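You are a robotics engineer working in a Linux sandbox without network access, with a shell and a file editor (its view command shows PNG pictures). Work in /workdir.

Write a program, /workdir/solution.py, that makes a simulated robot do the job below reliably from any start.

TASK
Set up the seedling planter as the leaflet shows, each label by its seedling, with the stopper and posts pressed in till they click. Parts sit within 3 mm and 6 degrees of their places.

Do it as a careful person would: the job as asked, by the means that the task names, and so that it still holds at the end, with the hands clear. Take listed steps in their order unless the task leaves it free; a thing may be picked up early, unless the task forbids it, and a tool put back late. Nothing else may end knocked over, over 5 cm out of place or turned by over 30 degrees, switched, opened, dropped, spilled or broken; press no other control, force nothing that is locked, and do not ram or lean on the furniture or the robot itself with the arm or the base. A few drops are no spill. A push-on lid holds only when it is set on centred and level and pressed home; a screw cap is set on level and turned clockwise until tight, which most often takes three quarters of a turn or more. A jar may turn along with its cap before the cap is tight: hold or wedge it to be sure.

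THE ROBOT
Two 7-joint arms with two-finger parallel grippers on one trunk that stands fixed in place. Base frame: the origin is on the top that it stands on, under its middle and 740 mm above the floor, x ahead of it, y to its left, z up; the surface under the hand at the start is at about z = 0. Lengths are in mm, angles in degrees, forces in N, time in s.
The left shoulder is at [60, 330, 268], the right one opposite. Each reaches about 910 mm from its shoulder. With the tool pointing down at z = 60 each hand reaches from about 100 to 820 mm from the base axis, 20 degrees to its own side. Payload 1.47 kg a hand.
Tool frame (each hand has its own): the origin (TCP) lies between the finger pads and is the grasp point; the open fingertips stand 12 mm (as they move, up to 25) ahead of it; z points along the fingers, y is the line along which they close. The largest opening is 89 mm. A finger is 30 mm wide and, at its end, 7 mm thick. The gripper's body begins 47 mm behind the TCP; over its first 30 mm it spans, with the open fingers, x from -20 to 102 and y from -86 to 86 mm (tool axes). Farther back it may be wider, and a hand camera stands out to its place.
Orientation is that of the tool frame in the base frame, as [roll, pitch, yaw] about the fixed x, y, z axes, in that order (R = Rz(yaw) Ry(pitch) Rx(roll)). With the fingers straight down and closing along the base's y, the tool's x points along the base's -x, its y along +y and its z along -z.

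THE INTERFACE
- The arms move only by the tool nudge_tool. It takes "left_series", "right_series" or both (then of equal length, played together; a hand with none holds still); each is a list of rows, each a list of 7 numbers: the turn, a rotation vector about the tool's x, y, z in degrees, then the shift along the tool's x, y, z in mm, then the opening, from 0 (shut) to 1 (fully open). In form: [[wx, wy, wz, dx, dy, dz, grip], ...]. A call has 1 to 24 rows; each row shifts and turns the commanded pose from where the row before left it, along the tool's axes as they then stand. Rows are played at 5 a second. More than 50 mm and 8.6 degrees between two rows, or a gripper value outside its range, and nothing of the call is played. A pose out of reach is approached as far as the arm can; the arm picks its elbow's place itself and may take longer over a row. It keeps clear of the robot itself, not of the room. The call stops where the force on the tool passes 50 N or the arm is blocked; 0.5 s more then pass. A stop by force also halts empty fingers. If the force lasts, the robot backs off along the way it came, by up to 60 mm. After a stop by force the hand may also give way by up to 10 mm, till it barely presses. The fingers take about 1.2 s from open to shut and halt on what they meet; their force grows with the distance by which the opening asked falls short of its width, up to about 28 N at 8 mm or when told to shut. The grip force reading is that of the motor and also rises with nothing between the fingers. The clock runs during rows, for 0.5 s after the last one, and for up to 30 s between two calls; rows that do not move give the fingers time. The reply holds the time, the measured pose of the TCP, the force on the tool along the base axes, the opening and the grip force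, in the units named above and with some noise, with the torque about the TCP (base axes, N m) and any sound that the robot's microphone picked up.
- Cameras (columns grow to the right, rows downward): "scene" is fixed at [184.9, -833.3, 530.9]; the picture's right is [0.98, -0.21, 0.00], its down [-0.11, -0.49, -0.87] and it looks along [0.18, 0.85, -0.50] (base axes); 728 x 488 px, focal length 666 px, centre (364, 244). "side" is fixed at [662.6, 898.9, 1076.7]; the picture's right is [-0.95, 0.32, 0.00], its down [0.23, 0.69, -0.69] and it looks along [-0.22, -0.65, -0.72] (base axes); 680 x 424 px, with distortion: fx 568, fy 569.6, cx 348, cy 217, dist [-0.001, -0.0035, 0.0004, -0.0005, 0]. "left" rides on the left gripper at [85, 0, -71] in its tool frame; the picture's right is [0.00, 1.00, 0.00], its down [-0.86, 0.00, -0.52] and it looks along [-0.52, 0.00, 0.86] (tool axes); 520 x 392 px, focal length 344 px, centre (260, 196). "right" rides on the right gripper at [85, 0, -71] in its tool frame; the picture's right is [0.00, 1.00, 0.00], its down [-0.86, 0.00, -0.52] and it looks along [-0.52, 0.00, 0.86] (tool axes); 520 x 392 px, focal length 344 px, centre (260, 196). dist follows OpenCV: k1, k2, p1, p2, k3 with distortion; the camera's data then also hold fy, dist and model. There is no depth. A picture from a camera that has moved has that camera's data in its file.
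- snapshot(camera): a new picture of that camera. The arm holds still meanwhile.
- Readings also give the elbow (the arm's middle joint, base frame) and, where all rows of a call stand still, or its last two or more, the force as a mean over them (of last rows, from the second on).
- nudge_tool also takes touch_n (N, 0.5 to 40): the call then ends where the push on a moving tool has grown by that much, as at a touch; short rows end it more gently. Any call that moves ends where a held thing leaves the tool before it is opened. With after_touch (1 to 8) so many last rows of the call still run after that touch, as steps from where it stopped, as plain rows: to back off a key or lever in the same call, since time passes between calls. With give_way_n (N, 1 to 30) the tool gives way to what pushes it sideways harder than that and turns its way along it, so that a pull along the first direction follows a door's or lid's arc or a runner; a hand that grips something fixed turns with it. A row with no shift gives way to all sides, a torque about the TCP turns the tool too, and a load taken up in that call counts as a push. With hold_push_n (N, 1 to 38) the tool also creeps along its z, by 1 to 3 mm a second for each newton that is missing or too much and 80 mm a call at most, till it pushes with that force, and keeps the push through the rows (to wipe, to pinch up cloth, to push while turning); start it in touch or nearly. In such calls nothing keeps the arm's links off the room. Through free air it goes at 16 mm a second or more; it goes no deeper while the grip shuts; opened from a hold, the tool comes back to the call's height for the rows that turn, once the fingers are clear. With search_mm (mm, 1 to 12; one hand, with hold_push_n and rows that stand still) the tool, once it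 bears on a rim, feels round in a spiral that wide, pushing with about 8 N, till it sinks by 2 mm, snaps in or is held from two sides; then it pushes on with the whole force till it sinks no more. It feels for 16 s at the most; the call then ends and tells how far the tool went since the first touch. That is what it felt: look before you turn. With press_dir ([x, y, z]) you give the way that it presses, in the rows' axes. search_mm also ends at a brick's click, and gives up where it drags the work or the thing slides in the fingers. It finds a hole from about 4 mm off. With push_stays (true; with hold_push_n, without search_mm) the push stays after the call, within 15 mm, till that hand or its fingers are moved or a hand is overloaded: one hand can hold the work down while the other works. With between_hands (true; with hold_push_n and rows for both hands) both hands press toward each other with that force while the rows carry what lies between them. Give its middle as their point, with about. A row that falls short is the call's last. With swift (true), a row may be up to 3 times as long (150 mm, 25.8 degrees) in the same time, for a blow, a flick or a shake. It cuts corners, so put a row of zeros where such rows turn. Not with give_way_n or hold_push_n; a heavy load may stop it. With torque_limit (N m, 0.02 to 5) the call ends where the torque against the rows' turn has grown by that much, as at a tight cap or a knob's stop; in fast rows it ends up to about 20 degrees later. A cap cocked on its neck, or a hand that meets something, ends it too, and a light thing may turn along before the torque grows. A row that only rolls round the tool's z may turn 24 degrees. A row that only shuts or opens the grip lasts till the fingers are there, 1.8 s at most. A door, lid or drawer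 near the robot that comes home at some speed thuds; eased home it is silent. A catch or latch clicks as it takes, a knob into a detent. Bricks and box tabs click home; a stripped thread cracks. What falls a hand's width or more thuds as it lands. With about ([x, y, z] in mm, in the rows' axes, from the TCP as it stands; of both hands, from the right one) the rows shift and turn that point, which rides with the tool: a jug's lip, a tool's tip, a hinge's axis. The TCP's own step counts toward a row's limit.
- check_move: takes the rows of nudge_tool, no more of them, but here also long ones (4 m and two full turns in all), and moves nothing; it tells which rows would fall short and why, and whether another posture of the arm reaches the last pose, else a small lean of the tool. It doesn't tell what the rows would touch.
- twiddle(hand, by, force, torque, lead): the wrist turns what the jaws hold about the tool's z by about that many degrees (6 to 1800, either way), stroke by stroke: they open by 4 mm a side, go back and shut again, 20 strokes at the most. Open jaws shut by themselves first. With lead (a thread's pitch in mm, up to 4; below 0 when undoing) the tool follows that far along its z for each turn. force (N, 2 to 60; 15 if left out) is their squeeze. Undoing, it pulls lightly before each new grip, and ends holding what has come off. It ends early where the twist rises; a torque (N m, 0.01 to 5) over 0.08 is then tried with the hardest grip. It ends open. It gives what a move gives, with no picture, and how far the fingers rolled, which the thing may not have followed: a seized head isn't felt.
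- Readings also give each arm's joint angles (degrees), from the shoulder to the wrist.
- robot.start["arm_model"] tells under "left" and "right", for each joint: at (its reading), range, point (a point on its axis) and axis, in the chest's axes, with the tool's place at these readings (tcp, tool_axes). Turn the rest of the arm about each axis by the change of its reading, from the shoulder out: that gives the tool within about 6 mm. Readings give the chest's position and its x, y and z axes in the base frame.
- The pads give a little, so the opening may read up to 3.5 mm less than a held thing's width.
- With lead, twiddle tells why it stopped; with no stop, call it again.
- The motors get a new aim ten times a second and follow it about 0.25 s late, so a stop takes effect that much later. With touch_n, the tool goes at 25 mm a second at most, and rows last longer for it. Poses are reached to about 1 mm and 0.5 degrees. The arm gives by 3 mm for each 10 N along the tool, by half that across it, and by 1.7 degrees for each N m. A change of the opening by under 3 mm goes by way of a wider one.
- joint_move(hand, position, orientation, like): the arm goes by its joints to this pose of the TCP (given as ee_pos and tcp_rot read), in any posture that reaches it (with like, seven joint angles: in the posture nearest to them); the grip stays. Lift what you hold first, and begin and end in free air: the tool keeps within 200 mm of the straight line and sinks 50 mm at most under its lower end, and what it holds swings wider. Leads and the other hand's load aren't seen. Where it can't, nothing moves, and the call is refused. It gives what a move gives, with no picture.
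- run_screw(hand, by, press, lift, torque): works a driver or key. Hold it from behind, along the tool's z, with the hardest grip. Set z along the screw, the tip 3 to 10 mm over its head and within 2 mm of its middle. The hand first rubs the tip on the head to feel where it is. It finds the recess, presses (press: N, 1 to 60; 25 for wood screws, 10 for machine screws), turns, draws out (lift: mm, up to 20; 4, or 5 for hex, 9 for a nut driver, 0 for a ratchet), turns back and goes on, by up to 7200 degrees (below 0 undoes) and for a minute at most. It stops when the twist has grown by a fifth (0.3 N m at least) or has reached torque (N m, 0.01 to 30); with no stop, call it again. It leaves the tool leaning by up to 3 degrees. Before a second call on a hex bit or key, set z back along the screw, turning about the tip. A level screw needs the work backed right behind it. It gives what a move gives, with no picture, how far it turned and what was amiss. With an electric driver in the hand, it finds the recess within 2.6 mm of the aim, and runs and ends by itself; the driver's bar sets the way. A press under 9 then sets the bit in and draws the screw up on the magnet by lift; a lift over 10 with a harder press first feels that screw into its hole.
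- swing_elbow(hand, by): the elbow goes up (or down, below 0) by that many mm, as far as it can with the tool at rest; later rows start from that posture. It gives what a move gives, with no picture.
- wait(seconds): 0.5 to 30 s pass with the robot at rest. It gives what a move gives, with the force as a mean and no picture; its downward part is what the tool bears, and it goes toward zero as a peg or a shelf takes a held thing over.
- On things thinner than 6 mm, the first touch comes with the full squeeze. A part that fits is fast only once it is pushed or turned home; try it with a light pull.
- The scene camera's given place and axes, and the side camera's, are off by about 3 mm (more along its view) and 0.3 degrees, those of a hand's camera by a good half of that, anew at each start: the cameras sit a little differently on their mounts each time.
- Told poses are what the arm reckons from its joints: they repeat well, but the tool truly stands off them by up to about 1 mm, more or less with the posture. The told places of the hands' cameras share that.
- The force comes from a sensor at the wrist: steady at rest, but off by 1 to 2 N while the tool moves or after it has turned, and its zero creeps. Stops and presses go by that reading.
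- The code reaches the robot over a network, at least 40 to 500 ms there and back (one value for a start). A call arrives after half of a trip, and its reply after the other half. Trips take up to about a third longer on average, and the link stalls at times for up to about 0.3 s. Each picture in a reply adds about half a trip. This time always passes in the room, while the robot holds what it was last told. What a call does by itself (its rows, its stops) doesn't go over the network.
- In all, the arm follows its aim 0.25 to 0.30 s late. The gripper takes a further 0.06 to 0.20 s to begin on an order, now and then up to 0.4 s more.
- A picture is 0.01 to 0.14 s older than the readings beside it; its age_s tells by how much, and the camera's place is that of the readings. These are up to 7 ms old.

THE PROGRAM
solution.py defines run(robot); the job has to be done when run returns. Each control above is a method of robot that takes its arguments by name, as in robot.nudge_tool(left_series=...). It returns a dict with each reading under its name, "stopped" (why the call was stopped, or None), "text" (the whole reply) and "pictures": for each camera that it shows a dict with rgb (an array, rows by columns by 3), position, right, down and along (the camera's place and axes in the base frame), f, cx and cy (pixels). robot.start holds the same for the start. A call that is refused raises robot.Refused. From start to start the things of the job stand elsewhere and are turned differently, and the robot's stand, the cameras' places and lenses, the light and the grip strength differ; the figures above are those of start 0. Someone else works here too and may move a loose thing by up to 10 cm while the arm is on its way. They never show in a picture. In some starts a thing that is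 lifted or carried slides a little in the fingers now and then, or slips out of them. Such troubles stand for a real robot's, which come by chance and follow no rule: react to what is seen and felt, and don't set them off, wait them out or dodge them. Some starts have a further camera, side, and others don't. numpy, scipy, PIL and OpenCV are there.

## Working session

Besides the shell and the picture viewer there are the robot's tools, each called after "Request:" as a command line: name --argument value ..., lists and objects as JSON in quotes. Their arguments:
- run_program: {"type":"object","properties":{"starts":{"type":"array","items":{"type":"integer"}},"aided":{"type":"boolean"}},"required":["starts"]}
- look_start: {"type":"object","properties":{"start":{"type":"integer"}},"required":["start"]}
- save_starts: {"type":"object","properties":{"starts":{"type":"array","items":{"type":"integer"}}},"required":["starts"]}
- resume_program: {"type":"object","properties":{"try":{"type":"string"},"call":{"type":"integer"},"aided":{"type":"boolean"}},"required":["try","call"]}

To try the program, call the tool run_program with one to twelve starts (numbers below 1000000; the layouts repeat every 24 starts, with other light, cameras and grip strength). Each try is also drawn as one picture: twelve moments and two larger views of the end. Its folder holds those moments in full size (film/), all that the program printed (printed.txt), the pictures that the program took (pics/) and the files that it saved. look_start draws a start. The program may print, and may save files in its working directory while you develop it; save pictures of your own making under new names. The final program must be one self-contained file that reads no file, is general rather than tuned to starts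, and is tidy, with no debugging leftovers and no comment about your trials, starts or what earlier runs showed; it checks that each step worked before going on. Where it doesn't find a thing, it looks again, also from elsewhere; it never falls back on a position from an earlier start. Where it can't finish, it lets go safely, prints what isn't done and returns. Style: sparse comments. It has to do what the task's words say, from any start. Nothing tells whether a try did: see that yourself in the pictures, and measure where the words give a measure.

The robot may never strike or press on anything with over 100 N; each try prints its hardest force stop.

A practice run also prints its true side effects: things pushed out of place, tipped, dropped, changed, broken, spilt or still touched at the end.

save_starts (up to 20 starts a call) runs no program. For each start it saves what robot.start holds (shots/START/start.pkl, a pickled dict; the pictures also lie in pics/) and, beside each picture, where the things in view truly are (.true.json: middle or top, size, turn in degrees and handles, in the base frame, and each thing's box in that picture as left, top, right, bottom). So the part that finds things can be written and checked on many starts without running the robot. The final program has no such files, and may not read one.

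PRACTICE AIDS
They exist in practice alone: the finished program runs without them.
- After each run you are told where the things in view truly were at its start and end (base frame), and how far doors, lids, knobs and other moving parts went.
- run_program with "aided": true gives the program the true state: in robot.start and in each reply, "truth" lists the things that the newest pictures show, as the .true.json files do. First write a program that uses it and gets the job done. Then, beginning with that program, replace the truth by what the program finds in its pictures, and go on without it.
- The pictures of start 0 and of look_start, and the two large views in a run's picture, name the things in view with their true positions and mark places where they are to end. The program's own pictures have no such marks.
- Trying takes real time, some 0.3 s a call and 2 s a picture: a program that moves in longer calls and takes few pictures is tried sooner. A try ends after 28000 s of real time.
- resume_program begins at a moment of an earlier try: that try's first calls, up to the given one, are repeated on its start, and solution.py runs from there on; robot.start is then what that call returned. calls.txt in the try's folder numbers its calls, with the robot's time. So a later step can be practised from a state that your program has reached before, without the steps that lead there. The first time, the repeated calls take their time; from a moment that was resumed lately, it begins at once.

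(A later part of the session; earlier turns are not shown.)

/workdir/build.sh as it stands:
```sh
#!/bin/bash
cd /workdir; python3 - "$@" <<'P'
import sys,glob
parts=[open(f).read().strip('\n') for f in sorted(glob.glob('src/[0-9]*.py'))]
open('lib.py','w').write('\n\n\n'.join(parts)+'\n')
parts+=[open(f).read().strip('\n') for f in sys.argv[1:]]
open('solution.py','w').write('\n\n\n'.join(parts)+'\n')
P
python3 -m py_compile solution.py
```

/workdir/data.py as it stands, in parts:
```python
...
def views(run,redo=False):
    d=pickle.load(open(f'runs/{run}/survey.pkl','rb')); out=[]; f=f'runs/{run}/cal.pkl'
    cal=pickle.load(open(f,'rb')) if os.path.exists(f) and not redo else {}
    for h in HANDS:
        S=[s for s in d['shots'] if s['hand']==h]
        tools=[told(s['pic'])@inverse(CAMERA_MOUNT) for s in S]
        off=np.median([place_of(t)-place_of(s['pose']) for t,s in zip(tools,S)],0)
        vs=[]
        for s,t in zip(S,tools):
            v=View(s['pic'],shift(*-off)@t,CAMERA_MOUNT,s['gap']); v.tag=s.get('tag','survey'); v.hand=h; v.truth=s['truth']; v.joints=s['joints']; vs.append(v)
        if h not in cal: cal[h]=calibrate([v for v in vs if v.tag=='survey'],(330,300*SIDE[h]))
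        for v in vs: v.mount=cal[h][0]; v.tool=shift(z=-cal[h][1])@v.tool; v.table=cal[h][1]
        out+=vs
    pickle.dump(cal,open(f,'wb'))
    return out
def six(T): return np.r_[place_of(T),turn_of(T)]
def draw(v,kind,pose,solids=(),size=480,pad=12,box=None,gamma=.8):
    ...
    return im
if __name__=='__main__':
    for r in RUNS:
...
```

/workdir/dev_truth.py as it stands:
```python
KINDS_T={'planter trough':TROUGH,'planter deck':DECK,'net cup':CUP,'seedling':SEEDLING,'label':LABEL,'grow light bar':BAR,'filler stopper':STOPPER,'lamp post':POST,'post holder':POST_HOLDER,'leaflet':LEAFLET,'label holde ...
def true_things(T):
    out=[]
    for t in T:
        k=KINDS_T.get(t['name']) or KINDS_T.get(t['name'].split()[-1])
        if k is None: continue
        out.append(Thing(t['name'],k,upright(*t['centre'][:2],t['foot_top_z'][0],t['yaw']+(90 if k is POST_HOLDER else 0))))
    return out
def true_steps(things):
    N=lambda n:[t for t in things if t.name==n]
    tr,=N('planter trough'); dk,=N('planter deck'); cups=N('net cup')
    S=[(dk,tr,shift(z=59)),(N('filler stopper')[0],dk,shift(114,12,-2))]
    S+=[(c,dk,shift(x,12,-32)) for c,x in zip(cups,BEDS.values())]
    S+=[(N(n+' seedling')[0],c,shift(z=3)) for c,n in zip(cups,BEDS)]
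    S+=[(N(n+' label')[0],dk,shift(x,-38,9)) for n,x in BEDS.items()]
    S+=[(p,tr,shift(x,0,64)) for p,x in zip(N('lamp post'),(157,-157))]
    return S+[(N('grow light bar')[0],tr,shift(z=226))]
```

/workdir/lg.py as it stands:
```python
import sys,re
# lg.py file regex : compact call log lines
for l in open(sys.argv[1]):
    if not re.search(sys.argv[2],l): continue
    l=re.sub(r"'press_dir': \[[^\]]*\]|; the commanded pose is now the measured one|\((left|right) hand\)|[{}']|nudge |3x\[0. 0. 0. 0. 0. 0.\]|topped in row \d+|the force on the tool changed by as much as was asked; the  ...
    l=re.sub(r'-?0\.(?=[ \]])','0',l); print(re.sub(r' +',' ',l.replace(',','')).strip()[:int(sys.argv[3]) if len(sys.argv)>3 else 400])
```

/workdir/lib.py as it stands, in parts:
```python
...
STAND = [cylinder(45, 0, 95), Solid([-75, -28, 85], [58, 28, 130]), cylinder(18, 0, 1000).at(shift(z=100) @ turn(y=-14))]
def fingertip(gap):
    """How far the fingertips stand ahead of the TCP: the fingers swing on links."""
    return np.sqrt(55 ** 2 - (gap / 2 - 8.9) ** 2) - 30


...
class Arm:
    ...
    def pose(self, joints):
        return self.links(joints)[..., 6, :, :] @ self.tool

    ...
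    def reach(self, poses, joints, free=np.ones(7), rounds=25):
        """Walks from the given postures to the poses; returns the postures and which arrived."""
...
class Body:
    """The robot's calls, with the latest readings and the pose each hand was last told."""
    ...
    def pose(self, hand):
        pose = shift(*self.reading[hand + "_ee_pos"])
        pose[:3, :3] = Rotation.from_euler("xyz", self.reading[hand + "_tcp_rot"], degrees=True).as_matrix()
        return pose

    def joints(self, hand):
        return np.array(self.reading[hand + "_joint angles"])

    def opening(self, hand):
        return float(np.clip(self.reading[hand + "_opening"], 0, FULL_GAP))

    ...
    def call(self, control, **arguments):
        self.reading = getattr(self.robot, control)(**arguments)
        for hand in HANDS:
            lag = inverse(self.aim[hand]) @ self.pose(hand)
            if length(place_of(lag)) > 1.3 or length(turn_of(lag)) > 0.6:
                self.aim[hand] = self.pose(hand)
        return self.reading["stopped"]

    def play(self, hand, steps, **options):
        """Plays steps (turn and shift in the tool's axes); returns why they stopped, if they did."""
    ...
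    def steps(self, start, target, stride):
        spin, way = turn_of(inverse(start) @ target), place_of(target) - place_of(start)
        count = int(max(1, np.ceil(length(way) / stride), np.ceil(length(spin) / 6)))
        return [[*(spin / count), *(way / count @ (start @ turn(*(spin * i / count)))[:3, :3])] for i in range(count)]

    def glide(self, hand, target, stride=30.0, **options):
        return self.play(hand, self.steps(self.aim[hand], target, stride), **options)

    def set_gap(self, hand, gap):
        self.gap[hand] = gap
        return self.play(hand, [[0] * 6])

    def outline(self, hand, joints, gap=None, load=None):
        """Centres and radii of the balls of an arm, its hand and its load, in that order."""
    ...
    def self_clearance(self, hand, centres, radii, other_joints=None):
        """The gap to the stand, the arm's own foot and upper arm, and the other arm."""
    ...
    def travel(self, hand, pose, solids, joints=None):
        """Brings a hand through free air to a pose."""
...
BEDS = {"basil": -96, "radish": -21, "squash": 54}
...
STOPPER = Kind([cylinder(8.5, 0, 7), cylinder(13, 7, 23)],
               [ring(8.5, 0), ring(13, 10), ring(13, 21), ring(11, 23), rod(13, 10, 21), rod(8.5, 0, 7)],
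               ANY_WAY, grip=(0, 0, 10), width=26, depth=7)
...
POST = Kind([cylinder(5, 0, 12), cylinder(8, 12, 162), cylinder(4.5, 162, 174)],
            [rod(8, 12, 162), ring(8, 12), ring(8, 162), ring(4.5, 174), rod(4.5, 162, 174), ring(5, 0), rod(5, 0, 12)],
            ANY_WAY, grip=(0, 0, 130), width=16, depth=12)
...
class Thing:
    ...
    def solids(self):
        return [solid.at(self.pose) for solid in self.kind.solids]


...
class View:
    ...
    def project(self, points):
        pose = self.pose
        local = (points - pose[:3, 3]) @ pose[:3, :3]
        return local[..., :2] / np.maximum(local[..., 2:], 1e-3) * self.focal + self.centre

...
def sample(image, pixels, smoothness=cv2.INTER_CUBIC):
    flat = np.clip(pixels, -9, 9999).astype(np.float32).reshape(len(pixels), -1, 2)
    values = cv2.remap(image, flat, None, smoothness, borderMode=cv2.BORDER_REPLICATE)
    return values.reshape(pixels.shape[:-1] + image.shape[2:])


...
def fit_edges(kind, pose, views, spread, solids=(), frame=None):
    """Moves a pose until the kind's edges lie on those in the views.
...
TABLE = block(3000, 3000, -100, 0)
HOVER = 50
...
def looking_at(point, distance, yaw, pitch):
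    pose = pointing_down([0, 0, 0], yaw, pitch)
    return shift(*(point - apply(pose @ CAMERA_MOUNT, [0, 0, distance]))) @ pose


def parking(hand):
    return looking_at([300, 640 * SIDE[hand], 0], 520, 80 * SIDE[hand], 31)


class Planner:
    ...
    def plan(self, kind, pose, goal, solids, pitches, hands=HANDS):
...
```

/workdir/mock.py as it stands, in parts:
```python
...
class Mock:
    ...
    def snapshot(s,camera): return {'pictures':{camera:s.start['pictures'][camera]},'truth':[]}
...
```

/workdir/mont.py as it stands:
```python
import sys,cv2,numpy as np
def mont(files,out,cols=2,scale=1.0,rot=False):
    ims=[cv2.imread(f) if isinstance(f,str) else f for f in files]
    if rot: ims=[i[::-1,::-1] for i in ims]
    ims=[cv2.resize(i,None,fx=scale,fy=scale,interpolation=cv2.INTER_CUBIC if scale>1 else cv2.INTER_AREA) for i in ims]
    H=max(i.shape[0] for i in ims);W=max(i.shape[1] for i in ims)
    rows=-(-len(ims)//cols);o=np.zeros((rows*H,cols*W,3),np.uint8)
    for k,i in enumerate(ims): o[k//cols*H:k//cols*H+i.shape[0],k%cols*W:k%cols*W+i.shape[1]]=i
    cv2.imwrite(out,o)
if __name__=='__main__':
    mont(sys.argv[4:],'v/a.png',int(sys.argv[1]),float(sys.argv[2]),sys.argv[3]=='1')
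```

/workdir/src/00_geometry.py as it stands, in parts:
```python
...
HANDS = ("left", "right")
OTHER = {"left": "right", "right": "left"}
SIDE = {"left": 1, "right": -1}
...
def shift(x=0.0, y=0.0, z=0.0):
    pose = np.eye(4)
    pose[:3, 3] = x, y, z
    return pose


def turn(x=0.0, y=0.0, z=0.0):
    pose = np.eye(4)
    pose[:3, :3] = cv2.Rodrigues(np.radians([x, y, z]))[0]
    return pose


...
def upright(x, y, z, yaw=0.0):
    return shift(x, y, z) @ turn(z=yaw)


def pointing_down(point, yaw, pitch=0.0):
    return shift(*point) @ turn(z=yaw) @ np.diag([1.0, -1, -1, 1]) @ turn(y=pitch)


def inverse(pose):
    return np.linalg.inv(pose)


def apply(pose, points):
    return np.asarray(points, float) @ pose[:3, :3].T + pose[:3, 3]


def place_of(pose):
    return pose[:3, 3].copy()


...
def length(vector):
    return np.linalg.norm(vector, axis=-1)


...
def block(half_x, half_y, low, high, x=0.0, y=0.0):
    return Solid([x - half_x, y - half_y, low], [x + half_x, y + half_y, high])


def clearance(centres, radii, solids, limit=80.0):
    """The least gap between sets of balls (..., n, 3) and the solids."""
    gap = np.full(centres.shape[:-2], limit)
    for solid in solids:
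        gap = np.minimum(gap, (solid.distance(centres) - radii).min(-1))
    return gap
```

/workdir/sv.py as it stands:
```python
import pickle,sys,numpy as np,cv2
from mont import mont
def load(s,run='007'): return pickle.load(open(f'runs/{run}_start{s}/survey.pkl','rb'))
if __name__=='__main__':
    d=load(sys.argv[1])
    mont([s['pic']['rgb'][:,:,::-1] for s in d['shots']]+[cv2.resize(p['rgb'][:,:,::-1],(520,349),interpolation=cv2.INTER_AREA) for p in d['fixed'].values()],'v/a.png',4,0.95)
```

```bash
cd /workdir && cat >> data.py <<'E'
NAMES=['planter deck','filler stopper']+['net cup']*3+[n+' seedling' for n in BEDS]+[n+' label' for n in BEDS]+['lamp post']*2+['grow light bar']
def target(v,name=None):
    T=true_things(v.truth); name=name or NAMES[int(v.tag.split()[0])]
    c=[t for t in T if t.name==name]
    if not c: return None,None
    t=min(c,key=lambda t:length(place_of(t.pose)[:2]-place_of(v.tool)[:2]))
    return t,[s for o in T if o is not t for s in o.solids()]
E
cat > t_fit.py <<'E'
from data import *
import sys
V={v.tag:v for v in views('008_start0')}; ims=[]
for a in sys.argv[1:]:
    tag,*o=a.split(':'); v=V[tag]; t,sol=target(v,o[0] if o else None); t0=time.time()
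    p,q,n=fit_edges(t.kind,t.pose,[v],[2,2,1,.7,.7,0 if t.kind.round else 1],sol)
    print(tag,t.name,six(inverse(t.pose)@p),round(q,2),n,round(time.time()-t0,2))
    ims.append(draw(v,t.kind,p,sol,620,box=eval(o[1]) if len(o)>1 else None,gamma=.6))
mont(ims,'v/a.png',3)
E
python3 t_fit.py "1 lifted" "3 lifted" "6 lifted" "11 lifted:lamp post:(262,350,90)" "11 over:lamp post:(262,115,70)" "0 lifted:planter deck:(215,130,190)"
```

```text
1 lifted filler stopper [-0.45  0.15  0.19 -0.12  0.05 -0.  ] 0.63 17 0.02
3 lifted net cup [ 2.55 -0.54 -2.41 -0.09 -0.09  0.  ] 0.75 36 0.02
6 lifted radish seedling [-0.4  -1.3  -0.51 -0.42  1.    0.  ] 0.79 22 0.02
11 lifted lamp post [ 0.7  -0.51 -0.57  0.1  -0.46  0.  ] 0.62 25 0.02
11 over lamp post [ 0.92 -1.02 -0.1  -0.22 -0.41 -0.  ] 0.58 22 0.02
0 lifted planter deck [-1.15  0.3   0.82  0.37  0.31  0.3 ] 0.61 34 0.02
```

View /workdir/v/a.png

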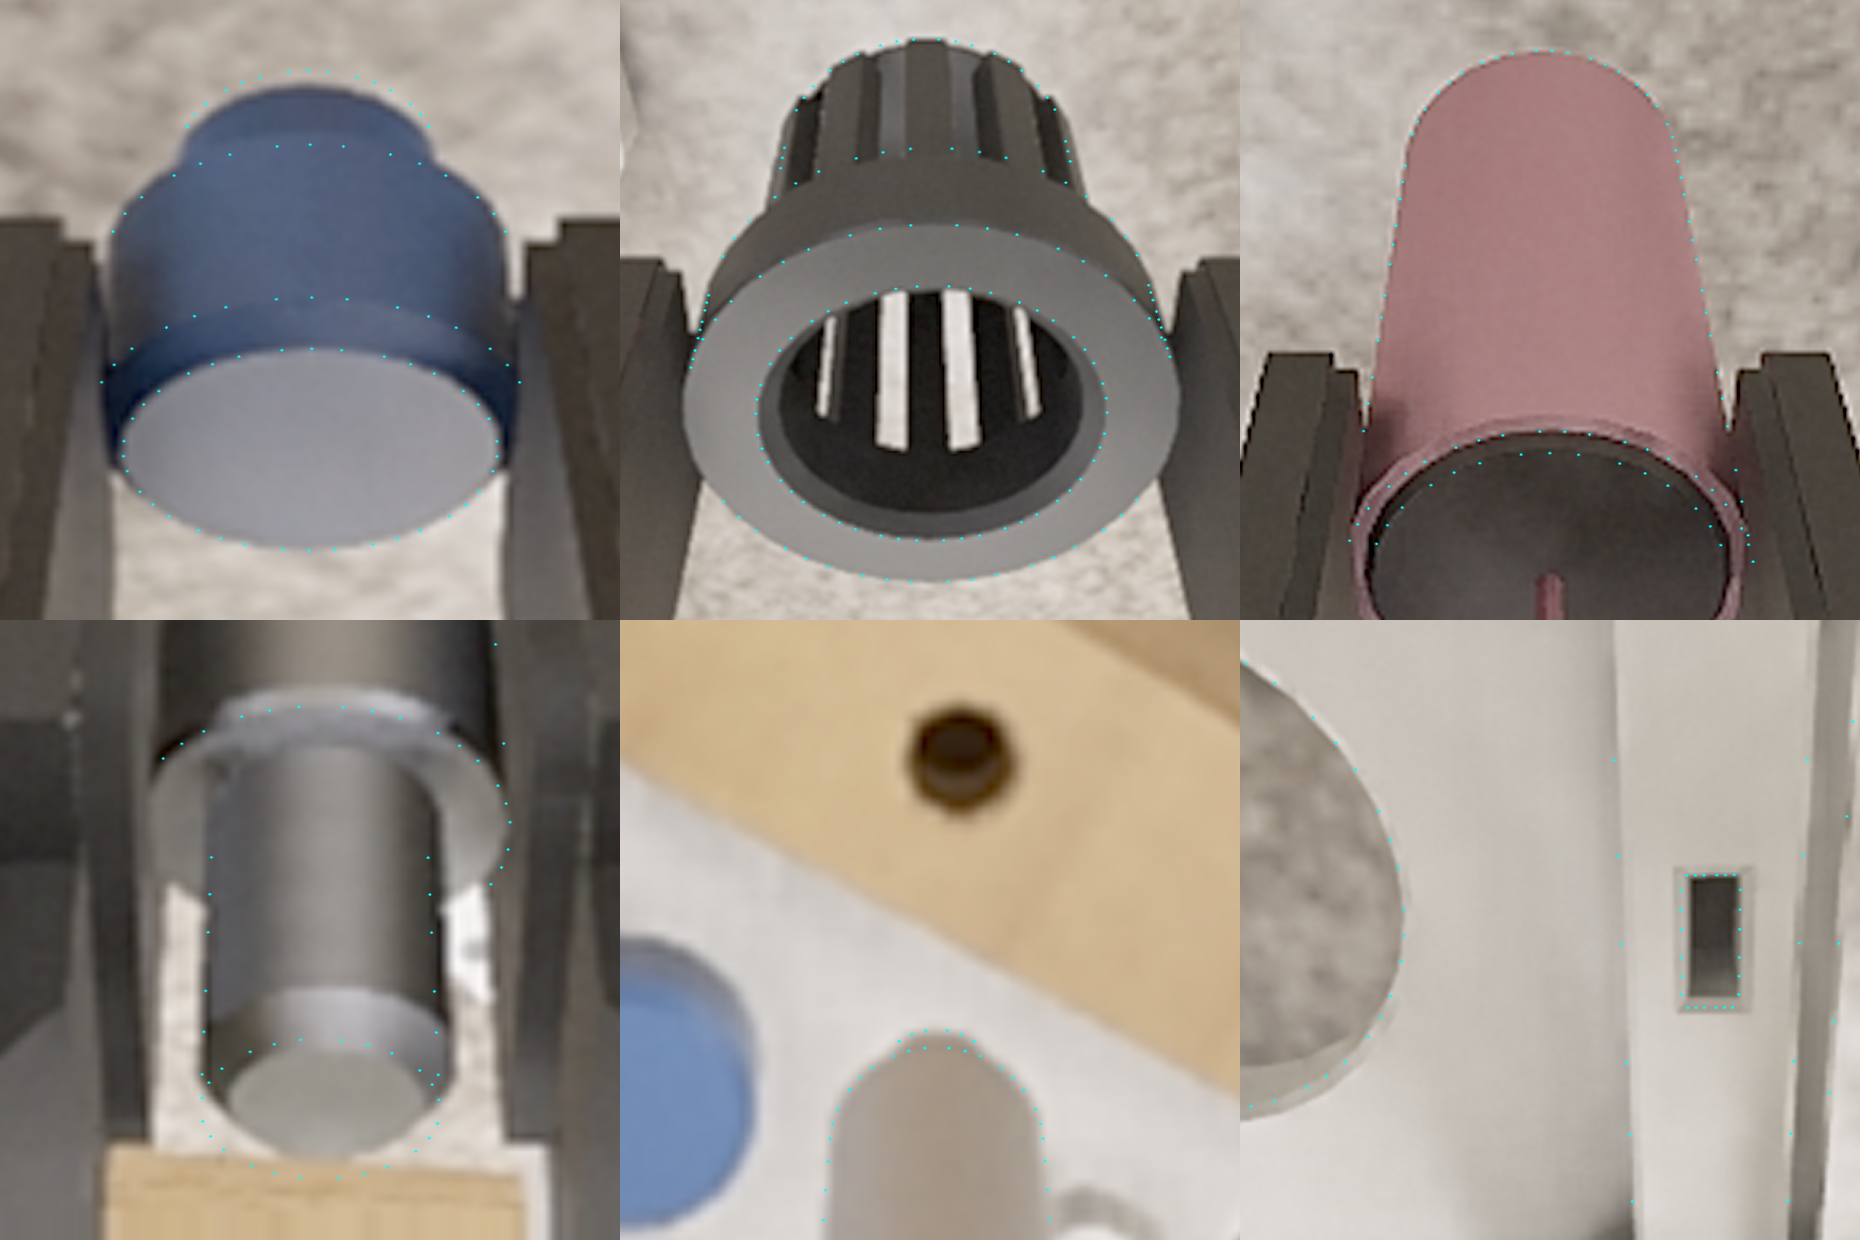

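```bash
cd /workdir && cat > exp_meas.py <<'E'
def run(robot):
    b=Body(robot); P=Planner(b); shots=[]
    def snap(h,tag):
        b.call('wait',seconds=0.5)
        r=robot.snapshot(camera=h); shots.append(dict(tag=tag,hand=h,pic=r['pictures'][h],pose=b.pose(h),other=b.pose(OTHER[h]),gap=b.opening(h),joints={k:b.joints(k) for k in HANDS},truth=r['truth'])); return true_things(r['truth'])
    blanket=[block(2000,2000,-50,190)]
    for h in HANDS:
        p=b.pose(h); p[2,3]=max(p[2,3],380); b.glide(h,p,45)
    for h in sorted(HANDS,key=lambda h:-SIDE[h]*b.pose(h)[1,3]): b.travel(h,parking(h),blanket)
    tr=[t for t in robot.start['truth'] if t['name']=='planter trough'][0]
    if tr['yaw']==59:
        for h in HANDS:
            s=SIDE[h]; A=b.arms[h]
            for yaw in (-30,-90):
              b.travel(h,pointing_down([300,-100*s,300],yaw*s),blanket)
              for y in (150,75,0,-75,-140,-200):
               for z in (65,160,300):
                lo,hi=-20,260; txt=''
                for i in range(5):
                    x=(lo+hi)/2; a=b.aim[h]; m=pointing_down([260,y*s,z],yaw*s); t=pointing_down([x,y*s,z],yaw*s)
                    r=robot.check_move(**{h+'_series':[[0,0,0,*place_of(inverse(a)@m),.7],[0,0,0,*place_of(inverse(m)@t),.7]]})
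                    f=[v for k,v in r.items() if 'fall short' in k]
                    if f and f[0] and 'row' in str(f[0]) and 'no row' not in str(f[0]): lo=x; txt=f
                    else: hi=x
                q,ok=A.reach(pointing_down([hi,y*s,z],yaw*s)[None],[b.joints(h)]); c,rr=b.outline(h,q,62)
                print('PROBE',h,yaw,y,z,hi,b.self_clearance(h,c,rr),clearance(c,rr,STAND),txt)
            print(r['text'])
            b.travel(h,parking(h),blanket); break
        rng=np.random.default_rng(0); h='left'
        for i in range(24):
            t=pointing_down([rng.uniform(280,450),rng.uniform(-100,250),260],rng.uniform(-150,90))
            b.travel(h,shift(z=30)@t,blanket); b.glide(h,t,10); out=[]
            for k in range(6):
                e=place_of(t)-place_of(b.pose(h)); out.append(e[:2].round(1))
                b.play(h,b.steps(b.aim[h],shift(*(e[:2]*(0,.5,1)[i%3]),-(0,1)[i//3%2])@b.aim[h],5)+[[0]*6]*2)
            b.glide(h,shift(z=-3)@b.aim[h],1.5,touch_n=4); out.append((place_of(t)-place_of(b.pose(h)))[:2].round(1))
            print('SETTLE',(0,.5,1)[i%3],i//3%2,*out)
        print(' '*3000); return
    for h in ('right','left'):
        for t,dist,yaw,pitch in [((430,430),500,0,31),((330,150),520,-10,0),((330,130),520,-90,31),((370,170),520,-150,0),((400,400),520,-100,-10),((380,380),520,120,-10)]:
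            b.travel(h,looking_at([t[0],t[1]*SIDE[h],0],dist,yaw*SIDE[h],pitch),blanket); snap(h,'survey')
        b.travel(h,parking(h),blanket)
    things=true_things({(t['name'],tuple(np.round(np.array(t['centre'])/3))):t for s in shots for t in s['truth']}.values())
    sol=[TABLE]+[x for t in things for x in t.solids()]
    try:
      for k,(th,host,seat) in enumerate(true_steps(things)):
        if k not in ((1,2,5) if tr['yaw']==-90 else (0,8,11,13)): continue
        kind=th.kind
        if kind is STOPPER: kind.grip=(0,0,17); kind.width=16
        p=P.plan(kind,th.pose,th.pose,[TABLE]+[x for t in things if t is not th for x in t.solids()],(0,)); h=p.hand; o=OTHER[h]; lift=shift(z=kind.depth+HOVER)
        print('STEP',k,th.name,h)
        b.set_gap(h,kind.width+18); tool=p.take.pose@p.grip
        b.travel(h,lift@tool,sol,p.take.joints); b.glide(h,tool,8); b.set_gap(h,0); b.glide(h,lift@tool,10)
        show=pointing_down([400,0,420],90*SIDE[h]); b.travel(h,show,[block(2000,2000,-50,20)]+sol); snap(h,f'{k} lifted')
        for rot in (0,90) if k in(0,8,13) else (0,):
          b.glide(h,show@turn(z=rot*SIDE[h])); pose=b.pose(h)@inverse(p.grip)
          for z in ((10,150) if kind is POST else (kind.height/2,)):
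            for d in ((330,) if k in(0,13) else (140,160,190,230,280)):
                try: b.travel(o,looking_at(apply(pose,[0,0,z]),d-(80 if rot and d>300 else 0),90*SIDE[o],-59),blanket); snap(o,f'{k} side{rot}_{z:.0f}'); break
                except Trouble as e: print(e)
        b.travel(o,parking(o),blanket)
        if kind is STOPPER:
            A=pointing_down([400,0,300],-90*SIDE[h],90); b.travel(h,A,sol); pose=b.pose(h)@inverse(p.grip)
            B=A@shift(z=25+3+fingertip(26))@turn(x=180)
            for r in (0,90,-90):
                try: b.set_gap(o,44); b.travel(o,B@turn(z=r)@shift(z=-70),sol)
                except Trouble as e: print(e); continue
                snap(o,f'1 meet{r}'); print('MEET',r,b.glide(o,B@turn(z=r),5,touch_n=4),place_of(inverse(B)@b.pose(o))); snap(o,f'1 met{r}')
                if r==-90: b.set_gap(o,0); b.set_gap(h,40)
                b.glide(o,B@turn(z=r)@shift(z=-110),20); snap(o,f'1 back{r}')
            b.travel(o,parking(o),blanket); b.travel(h,parking(h),blanket)
            b.travel(o,pointing_down([200,60,40],0),sol); b.set_gap(o,60); b.travel(o,parking(o),sol); continue
        b.travel(h,lift@tool,sol,p.take.joints); b.glide(h,tool,4,touch_n=4); b.set_gap(h,kind.width+18); b.glide(h,lift@tool,20)
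        b.set_gap(h,88); b.travel(h,parking(h),sol)
    except Exception as e: print('EXC',repr(e))
    pickle.dump(dict(shots=shots,start=dict(robot.start)),open('survey.pkl','wb'))
    print(' '*3000)
E
./build.sh dev_truth.py dev_log.py exp_meas.py
```

```text
(no output)
```

Request:
run_program --starts '[0,7,14]' --aided true

```text
start 0: the program ran to its end; ended at 116 s after 68 calls; force stops 0; side effects: none; picture: runs/009_start0/film.png
truly, at the start (base frame, mm): planter trough middle [345.0, 38.0, 38.0], turned -95.0 degrees; planter deck middle [492.0, 318.0, 11.0], turned -2.0 degrees; net cup middle [485.0, 48.0, 26.0], turned 75.0 degrees; basil seedling middle [276.0, -304.0, 44.0], turned 119.0 degrees; basil label middle [435.0, -376.0, 26.0], turned -90.0 degrees; net cup middle [198.0, -191.0, 26.0], turned 169.0 degrees; radish seedling middle [362.0, -389.0, 44.0], turned -13.0 degrees; radish label middle [436.0, -216.0, 26.0], turned -90.0 degrees; net cup middle [531.0, -228.0, 26.0], turned 79.0 degrees; squash seedling middle [266.0, -215.0, 44.0], turned -92.0 degrees; squash label middle [435.0, -296.0, 26.0], turned -90.0 degrees; grow light bar middle [191.0, 53.0, 10.0], turned -94.0 degrees; filler stopper middle [254.0, 402.0, 12.0], turned -116.0 degrees; lamp post middle [358.0, 447.0, 95.0], turned -84.0 degrees; lamp post middle [423.0, 454.0, 95.0], turned -84.0 degrees; leaflet middle [689.0, -20.0, 133.0], turned -87.0 degrees
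truly, at the end (base frame, mm): planter trough middle [345.0, 38.0, 38.0], turned -95.0 degrees; planter deck middle [492.0, 320.0, 11.0], turned -2.0 degrees; net cup middle [485.0, 48.0, 26.0], turned 75.0 degrees; basil seedling middle [276.0, -304.0, 44.0], turned 119.0 degrees; basil label middle [435.0, -376.0, 26.0], turned -90.0 degrees; net cup middle [198.0, -191.0, 26.0], turned 169.0 degrees; radish seedling middle [362.0, -389.0, 44.0], turned -13.0 degrees; radish label middle [436.0, -216.0, 26.0], turned -90.0 degrees; net cup middle [531.0, -228.0, 26.0], turned 79.0 degrees; squash seedling middle [266.0, -215.0, 44.0], turned -92.0 degrees; squash label middle [435.0, -296.0, 26.0], turned -90.0 degrees; grow light bar middle [191.0, 53.0, 10.0], turned -94.0 degrees; filler stopper middle [254.0, 402.0, 12.0], turned -116.0 degrees; lamp post middle [358.0, 447.0, 95.0], turned -84.0 degrees; lamp post middle [423.0, 454.0, 95.0], turned -84.0 degrees; post holder middle [358.0, 447.0, 10.0], turned -84.0 degrees

start 7: the program ran to its end; ended at 340 s after 408 calls; force stops 0; side effects: none; picture: runs/009_start7/film.png
truly, at the start (base frame, mm): planter trough middle [409.0, 111.0, 38.0], turned 59.0 degrees; planter deck middle [383.0, 375.0, 11.0], turned 0.0 degrees; net cup middle [70.0, -141.0, 26.0], turned -71.0 degrees; basil seedling middle [229.0, -240.0, 44.0], turned -106.0 degrees; basil label middle [451.0, -290.0, 26.0], turned -96.0 degrees; net cup middle [552.0, -379.0, 26.0], turned 124.0 degrees; radish seedling middle [304.0, -203.0, 44.0], turned 127.0 degrees; radish label middle [467.0, -131.0, 26.0], turned -96.0 degrees; net cup middle [295.0, -367.0, 26.0], turned -35.0 degrees;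 squash seedling middle [300.0, -112.0, 44.0], turned -61.0 degrees; squash label middle [459.0, -210.0, 26.0], turned -96.0 degrees; grow light bar middle [148.0, 98.0, 10.0], turned -110.0 degrees; filler stopper middle [283.0, 548.0, 12.0], turned -139.0 degrees; lamp post middle [432.0, 489.0, 95.0], turned -101.0 degrees; lamp post middle [496.0, 477.0, 95.0], turned -101.0 degrees; label holder middle [459.0, -210.0, 9.0], turned -96.0 degrees
truly, at the end (base frame, mm): planter trough middle [409.0, 111.0, 38.0], turned 59.0 degrees; planter deck middle [383.0, 375.0, 11.0], turned 0.0 degrees; net cup middle [70.0, -141.0, 26.0], turned -71.0 degrees; basil seedling middle [229.0, -240.0, 44.0], turned -106.0 degrees; basil label middle [451.0, -290.0, 26.0], turned -96.0 degrees; net cup middle [552.0, -379.0, 26.0], turned 124.0 degrees; radish seedling middle [304.0, -203.0, 44.0], turned 127.0 degrees; radish label middle [467.0, -131.0, 26.0], turned -96.0 degrees; net cup middle [295.0, -367.0, 26.0], turned -35.0 degrees; squash seedling middle [300.0, -112.0, 44.0], turned -61.0 degrees; squash label middle [459.0, -210.0, 26.0], turned -96.0 degrees; grow light bar middle [148.0, 98.0, 10.0], turned -110.0 degrees; filler stopper middle [283.0, 548.0, 12.0], turned -139.0 degrees; lamp post middle [432.0, 489.0, 95.0], turned -101.0 degrees; lamp post middle [496.0, 477.0, 95.0], turned -101.0 degrees; leaflet middle [679.0, 179.0, 133.0], turned -85.0 degrees

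start 14: the program ran to its end; ended at 260 s after 147 calls; force stops 0; side effects: none; picture: runs/009_start14/film.png
truly, at the start (base frame, mm): planter trough middle [344.0, -97.0, 38.0], turned -90.0 degrees; planter deck middle [395.0, 166.0, 11.0], turned 4.0 degrees; net cup middle [144.0, -114.0, 26.0], turned 137.0 degrees; basil seedling middle [338.0, -399.0, 44.0], turned -51.0 degrees; basil label middle [434.0, -540.0, 26.0], turned -96.0 degrees; net cup middle [460.0, -231.0, 26.0], turned -143.0 degrees; radish seedling middle [296.0, -504.0, 44.0], turned -22.0 degrees; radish label middle [452.0, -380.0, 26.0], turned -96.0 degrees; net cup middle [174.0, -428.0, 26.0], turned 44.0 degrees; squash seedling middle [331.0, -311.0, 44.0], turned 103.0 degrees; squash label middle [443.0, -460.0, 26.0], turned -96.0 degrees; grow light bar middle [243.0, -149.0, 10.0], turned -90.0 degrees; filler stopper middle [387.0, 377.0, 12.0], turned 155.0 degrees; lamp post middle [387.0, 295.0, 95.0], turned -103.0 degrees; lamp post middle [450.0, 280.0, 95.0], turned -103.0 degrees; label holder middle [443.0, -460.0, 9.0], turned -96.0 degrees
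truly, at the end (base frame, mm): planter trough middle [344.0, -97.0, 38.0], turned -90.0 degrees; planter deck middle [395.0, 166.0, 11.0], turned 4.0 degrees; net cup middle [144.0, -114.0, 26.0], turned 138.0 degrees; basil seedling middle [338.0, -399.0, 44.0], turned -50.0 degrees; basil label middle [434.0, -540.0, 26.0], turned -96.0 degrees; net cup middle [460.0, -231.0, 26.0], turned -143.0 degrees; radish seedling middle [296.0, -504.0, 44.0], turned -22.0 degrees; radish label middle [452.0, -380.0, 26.0], turned -96.0 degrees; net cup middle [174.0, -428.0, 26.0], turned 44.0 degrees; squash seedling middle [331.0, -311.0, 44.0], turned 103.0 degrees; squash label middle [443.0, -460.0, 26.0], turned -96.0 degrees; grow light bar middle [243.0, -149.0, 10.0], turned -90.0 degrees; filler stopper middle [201.0, 60.0, 12.0], turned 169.0 degrees; lamp post middle [387.0, 295.0, 95.0], turned -103.0 degrees; lamp post middle [450.0, 280.0, 95.0], turned -103.0 degrees
```

```bash
cd /workdir; grep -v "^  #" runs/009_start0/printed.txt | cut -c1-200 | head; grep -i "refus" runs/009_start0/printed.txt | cut -c1-200| head -3; grep -v "^  #" runs/009_start14/printed.txt | cut -c1-200 | head -20;  grep SETTLE runs/009_start7/printed.txt | sort | tr -s ' ' ; grep PROBE runs/009_start7/printed.txt | cut -c12-150 | awk 'NR%2'; python3 lg.py runs/009_start14/printed.txt "joint.* 300\.? ?\]" 150;  python3 - <<'E'
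from sv import *
d=load(14,'009')
S=[s for s in d['shots'] if 'me' in s['tag'] or 'back-' in s['tag']]; print([s['tag'] for s in d['shots']][12:])
mont([s['pic']['rgb'][:,:,::-1] for s in S][:6],'v/a.png',3,1)
E
```

```text
STEP 0 planter deck left
EXC AttributeError("'NoneType' object has no attribute 'hand'")
                                                                                                                                                                                                        
STEP 1 filler stopper left
solution.py:841: UserWarning: Gimbal lock detected. Setting third angle to zero since it is not possible to uniquely determine all angles.
  A=pointing_down([400,0,300],-90*SIDE[h],90); b.travel(h,A,sol); pose=b.pose(h)@inverse(p.grip)
solution.py:844: UserWarning: Gimbal lock detected. Setting third angle to zero since it is not possible to uniquely determine all angles.
  try: b.set_gap(o,44); b.travel(o,B@turn(z=r)@shift(z=-70),sol)
MEET 0 None [ 0.   -0.4   0.75]
MEET 90 None [-0.1  -0.2   0.35]
MEET -90 None [ 0.   -0.1   0.35]
STEP 2 net cup left
the right hand has no room at [400. -37. 419.]
STEP 5 basil seedling right
                                                                                                                                                                                                        
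SETTLE 0 0 [ 0.9 -0.3] [ 0.9 -0.4] [ 0.9 -0.4] [ 0.9 -0.4] [ 0.9 -0.4] [ 0.9 -0.4] [ 0.7 -0.2]
SETTLE 0 0 [-0.1 -0.1] [-0. -0.1] [-0. -0.1] [-0. -0.1] [-0. -0.1] [-0. -0.1] [ 0.1 -0.1]
SETTLE 0 0 [-0.4 -0.7] [-0.3 -0.7] [-0.3 -0.7] [-0.3 -0.7] [-0.3 -0.7] [-0.3 -0.7] [-0.4 -0.8]
SETTLE 0 0 [1. 0.1] [1. 0.1] [ 1. -0.] [1. 0.1] [ 1. -0.] [1. 0.1] [0.9 0.1]
SETTLE 0 1 [-0.4 0.5] [-0.3 0.2] [-0.4 0.3] [-0.4 0.3] [-0.5 0.1] [-0.4 0.2] [-0.3 0.1]
SETTLE 0 1 [-0.6 0.6] [-0.3 0.6] [-0.3 0.5] [-0.1 0.6] [-0.2 0.7] [-0.1 0.7] [0. 0.4]
SETTLE 0 1 [0.1 0. ] [-0.1 0.1] [0.3 0.1] [ 0.2 -0.2] [ 0.3 -0.1] [0.3 0. ] [0.2 0.1]
SETTLE 0 1 [0.3 0.2] [0.3 0. ] [0.5 0.1] [0.3 0.1] [0.5 0.2] [0.4 0.1] [0.4 0.4]
SETTLE 0.5 0 [ 0.1 -0.8] [0.7 0.5] [-0.5 -0.2] [-0.5 -0.2] [0.7 0.4] [0.7 0.4] [-0.5 -0.2]
SETTLE 0.5 0 [ 0.2 -0.2] [ 0.3 -0.2] [ 0.3 -0.2] [ 0.3 -0.3] [0.4 0.8] [-0.7 -0.2] [0. 0.2]
SETTLE 0.5 0 [0.1 0.1] [0.1 0.1] [0.1 0.1] [0.1 0.1] [0.1 0.1] [0.1 0.1] [-0.1 -0.5]
SETTLE 0.5 0 [0.3 0.3] [0.3 0.1] [0.3 0.1] [0.3 0.1] [0.3 0.1] [-0.9 0.5] [0.2 0.3]
SETTLE 0.5 1 [ 0.1 -0.1] [ 0.3 -0.1] [-0.6 0. ] [ 0.3 -0.3] [0.2 0.7] [-0. -0.4] [-0.1 0. ]
SETTLE 0.5 1 [-0.3 -0.2] [-0.1 0.2] [0. 0.1] [-0.1 0.1] [ 0.1 -0.1] [-0.3 -0.1] [-0.2 0. ]
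SETTLE 0.5 1 [-0.4 0.2] [ 0.1 -0. ] [0.3 0.2] [0.2 0.1] [-0. 0.1] [0.1 0.1] [-0. -0.]
SETTLE 0.5 1 [0.1 0.3] [-0.1 0.4] [0.2 0.4] [-1.1 0.3] [0.3 0.6] [-0.1 -0.7] [-0.2 0.5]
SETTLE 1 0 [ 0.1 -0.3] [ 0.1 -0.3] [ 0.1 -0.3] [0.4 0.6] [-0.9 -0.1] [-0.2 -0.2] [0.1 0.8]
SETTLE 1 0 [-0.1 -0.3] [-0.1 -0.3] [-0.1 -0.3] [0.2 0.8] [-0.1 -0.4] [-0.1 -0.3] [0.2 0.5]
SETTLE 1 0 [-0.1 -0.7] [0.2 0.4] [0.2 0.4] [ 0.1 -0.4] [-0.2 -0. ] [-0.2 0.1] [-0.4 -0.2]
SETTLE 1 0 [0.3 0.3] [0.3 0.3] [-0.7 -0.2] [ 0.4 -0.6] [ 0.1 -0.2] [ 0.1 -0.2] [-0.9 0.9]
SETTLE 1 1 [ 0.1 -0.3] [-0.1 0.2] [-0.2 -0. ] [0.1 0.2] [ 0. -0.] [-0.1 0.1] [ 0.1 -0. ]
SETTLE 1 1 [ 0.2 -0. ] [0.3 0.1] [ 0.1 -0.1] [-0.9 0.1] [ 0.2 -0.1] [0.4 0.8] [-0.1 0.1]
SETTLE 1 1 [-0.1 0.1] [0.1 0.1] [-0. 0.2] [-0. 0.2] [-0. 0.3] [-0.3 -1.1] [ 0.1 -0.2]
SETTLE 1 1 [-0.3 0.6] [-0.3 -0.4] [1. 0.5] [-0.2 -0.3] [-0.3 -0.4] [-0. 1.] [ 0.9 -0.5]
-30 150 65 -11.25 [49.31] [49.31] 
-30 150 300 -11.25 [65.13] [65.13] 
-30 75 160 32.5 [2.74] [2.74] ["row 2 (row 2: the arm would meet the robot's body; short by 10.0 mm and 0.0 degrees; no clear posture reach
-30 0 65 58.75 [-17.99] [-17.99] ["row 2 (row 2: the arm would meet the robot's body; short by 5.0 mm and 0.0 degrees; no clear posture rea
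-30 0 300 -2.5 [-3.5] [-3.5] ["row 2 (row 2: the arm would meet the robot's body; short by 6.0 mm and 0.0 degrees; no clear posture reaches
-30 -75 160 -11.25 [-14.72] [-14.72] 
-30 -140 65 67.5 [54.17] [54.47] ['row 2 (row 2: the arm would meet the other arm; short by 10.0 mm and 0.0 degrees; no clear posture reach
-30 -140 300 155.0 [75.48] [80.] ['row 2 (row 2: the arm would meet the other arm; short by 6.0 mm and 0.0 degrees; no clear posture reache
-30 -200 160 207.5 [48.3] [80.] ['row 2 (row 2: the arm would meet the other arm; short by 4.0 mm and 0.0 degrees; no clear posture reaches
-90 150 65 -11.25 [13.12] [13.12] 
-90 150 300 -11.25 [42.] [42.] 
-90 75 160 -2.5 [-2.14] [-2.14] ["row 2 (row 2: the arm would meet the robot's body; short by 8.0 mm and 0.0 degrees; no clear posture reac
-90 0 65 102.5 [-18.49] [-18.49] ["row 2 (row 2: the arm would meet the robot's body; short by 5.0 mm and 0.0 degrees; no clear posture rea
-90 0 300 41.25 [10.44] [10.44] ["row 2 (row 2: the arm would meet the robot's body; short by 6.0 mm and 0.0 degrees; no clear posture reac
-90 -75 160 -11.25 [-15.1] [-15.1] 
-90 -140 65 76.25 [27.25] [57.21] ['row 2 (row 2: the arm would meet the other arm; short by 8.0 mm and 0.0 degrees; no clear posture reach
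-90 -140 300 128.75 [59.27] [80.] ['row 2 (row 2: the arm would meet the other arm; short by 7.0 mm and 0.0 degrees; no clear posture reach
-90 -200 160 198.75 [39.81] [80.] ['row 2 (row 2: the arm would meet the other arm; short by 7.0 mm and 0.0 degrees; no clear posture reach
# REFUSED joint_move left [400 0 300] [ 16. -7. 0 145. 102. 80 -140] it found no way there; nothing moved
# REFUSED joint_move left [400 0 300] [ 16. -7. 0 145. 102. 80 -140] it found no way there; nothing moved
# 99.8 joint l [400 0 300] -> [400.4 0.6 299.2] [98.2 -89.8 -8.3] F[1.0 -0.6 -0.7] T[-0.09 -0.15 -0.15] o17.6/26.1 [ 17. -6. -1. 145. 102. 80 -140]
# 106.2 joint r [ 400 -122.8 300 ] -> [400.4 -123.2 299.8] [-101.3 -90.0 11.3] F[-0.5 -0.7 -0.4] T[0.02 0.04 -0.07] o43.6/0.1 [ -7. -8. -1. 147. 84. 9
# 120.4 joint r [ 400 -122.8 300 ] -> [400.2 -122.5 300.1] [-90.1 -0.1 0.0] F[0.1 -0.6 0.7] T[-0.07 -0.05 0.01] o43.6/0.0 [ -7. -8. -1. 147. 84. 95. -
# 136.3 joint r [ 400 -122.8 300 ] -> [399.9 -122.7 299.9] [90.0 0.2 -180.0] F[1.0 0.4 -0.6] T[0.16 -0.06 0.15] o43.6/0.1 [ -7. -8. -1. 147. 84. 95. 1
['1 lifted', '1 side0_12', '1 meet0', '1 met0', '1 back0', '1 meet90', '1 met90', '1 back90', '1 meet-90', '1 met-90', '1 back-90', '2 lifted', '2 side0_26', '5 lifted', '5 side0_44']
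```

View /workdir/v/a.png

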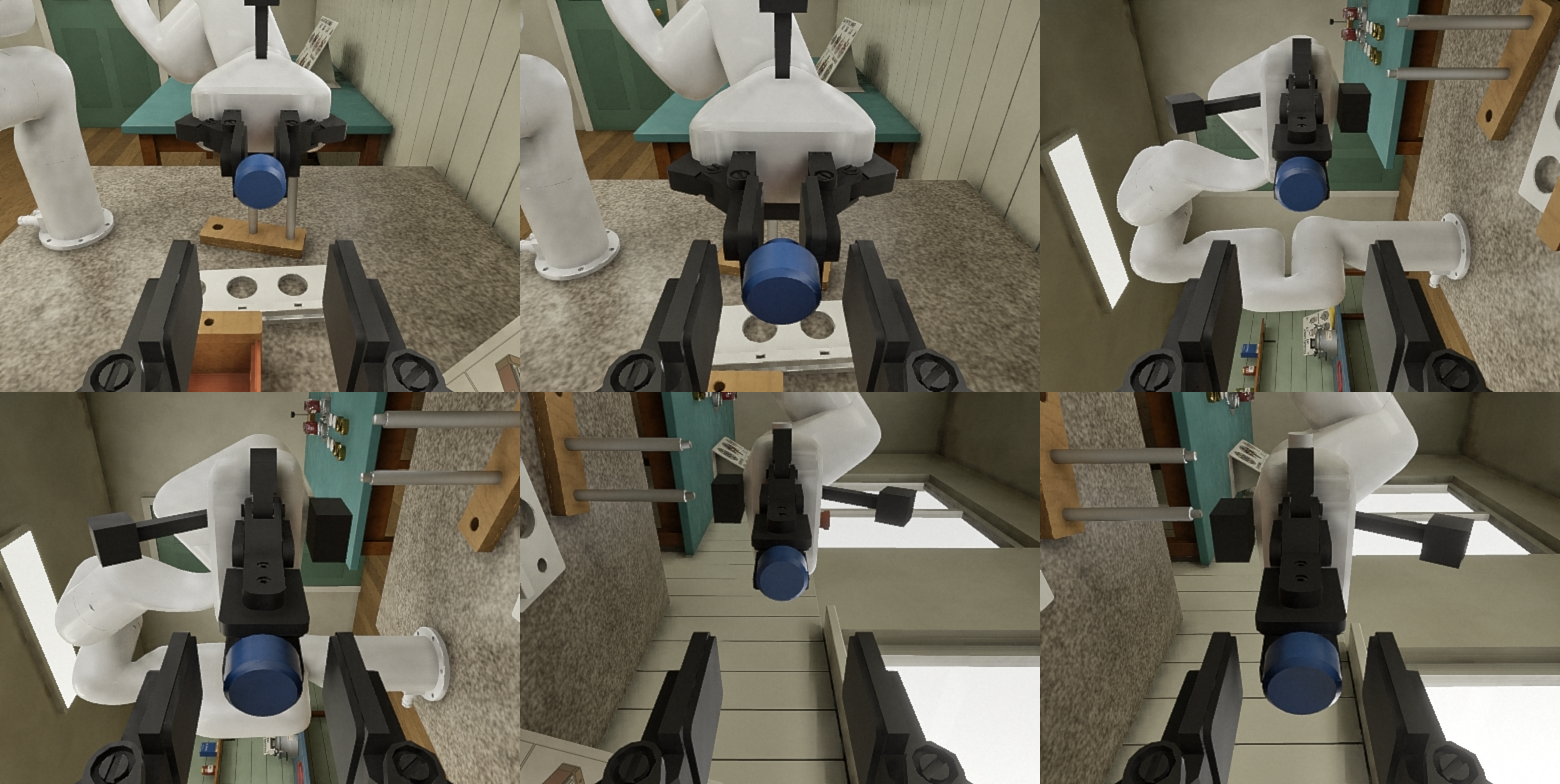

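```bash
cd /workdir
cat > t_side.py <<'E'
from data import *
import sys
def ortho(v,F,xr,zr,k,tick):
    xs=np.arange(xr[0],xr[1],1/k); zs=np.arange(zr[1],zr[0],-1/k); X,Z=np.meshgrid(xs,zs)
    im=(255*(sample(v.rgb,v.project(apply(F,np.stack([X,0*X,Z],-1)))).clip(0,255)/255)**.6).astype(np.uint8)[:,:,::-1].copy()
    for x in range(-(-xr[0]//tick)*tick,xr[1],tick):
        u=int((x-xr[0])*k); cv2.putText(im,str(x),(u-8,10),0,.33,(0,0,255),1)
        for y in range(-(-zr[0]//tick)*tick,zr[1],tick): cv2.circle(im,(u,int((zr[1]-y)*k)),1,(255,255,0),-1)
    for y in range(-(-zr[0]//tick)*tick,zr[1],tick): cv2.putText(im,str(y),(0,int((zr[1]-y)*k)+3),0,.33,(0,0,255),1)
    return im
def frame(run,tag,z0,dx=0,dy=0):
    d=pickle.load(open(f'runs/{run}/survey.pkl','rb')); s=[s for s in d['shots'] if s['tag']==tag][0]; v=[v for v in views(run) if v.tag==tag][0]
    return v,upright(*place_of(s['other']),0)@shift(dx,dy,-z0)
if __name__=='__main__':
  r='009_start14'
  mont([ortho(*frame(r,'1 side0_12',42),(-16,16),(-6,30),20,2),ortho(*frame(r,'2 side0_26',40.5+22.1),(-32,32),(-10,62),10,4),ortho(*frame(r,'5 side0_44',51+24.5),(-32,32),(-4,92),8,4)],'v/a.png',3)
E
python3 t_side.py; sed -i 's/else (0,8,11,13)/else (9,11,13)/; s/k in(0,8,13)/k in(0,9,13)/; s/for x in t.solids()\],(0,)); h=p.hand/for x in t.solids()],(0,-15,15)); h=p.hand/' exp_meas.py; ./build.sh dev_truth.py dev_log.py exp_meas.py
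```

```text
(no output)
```

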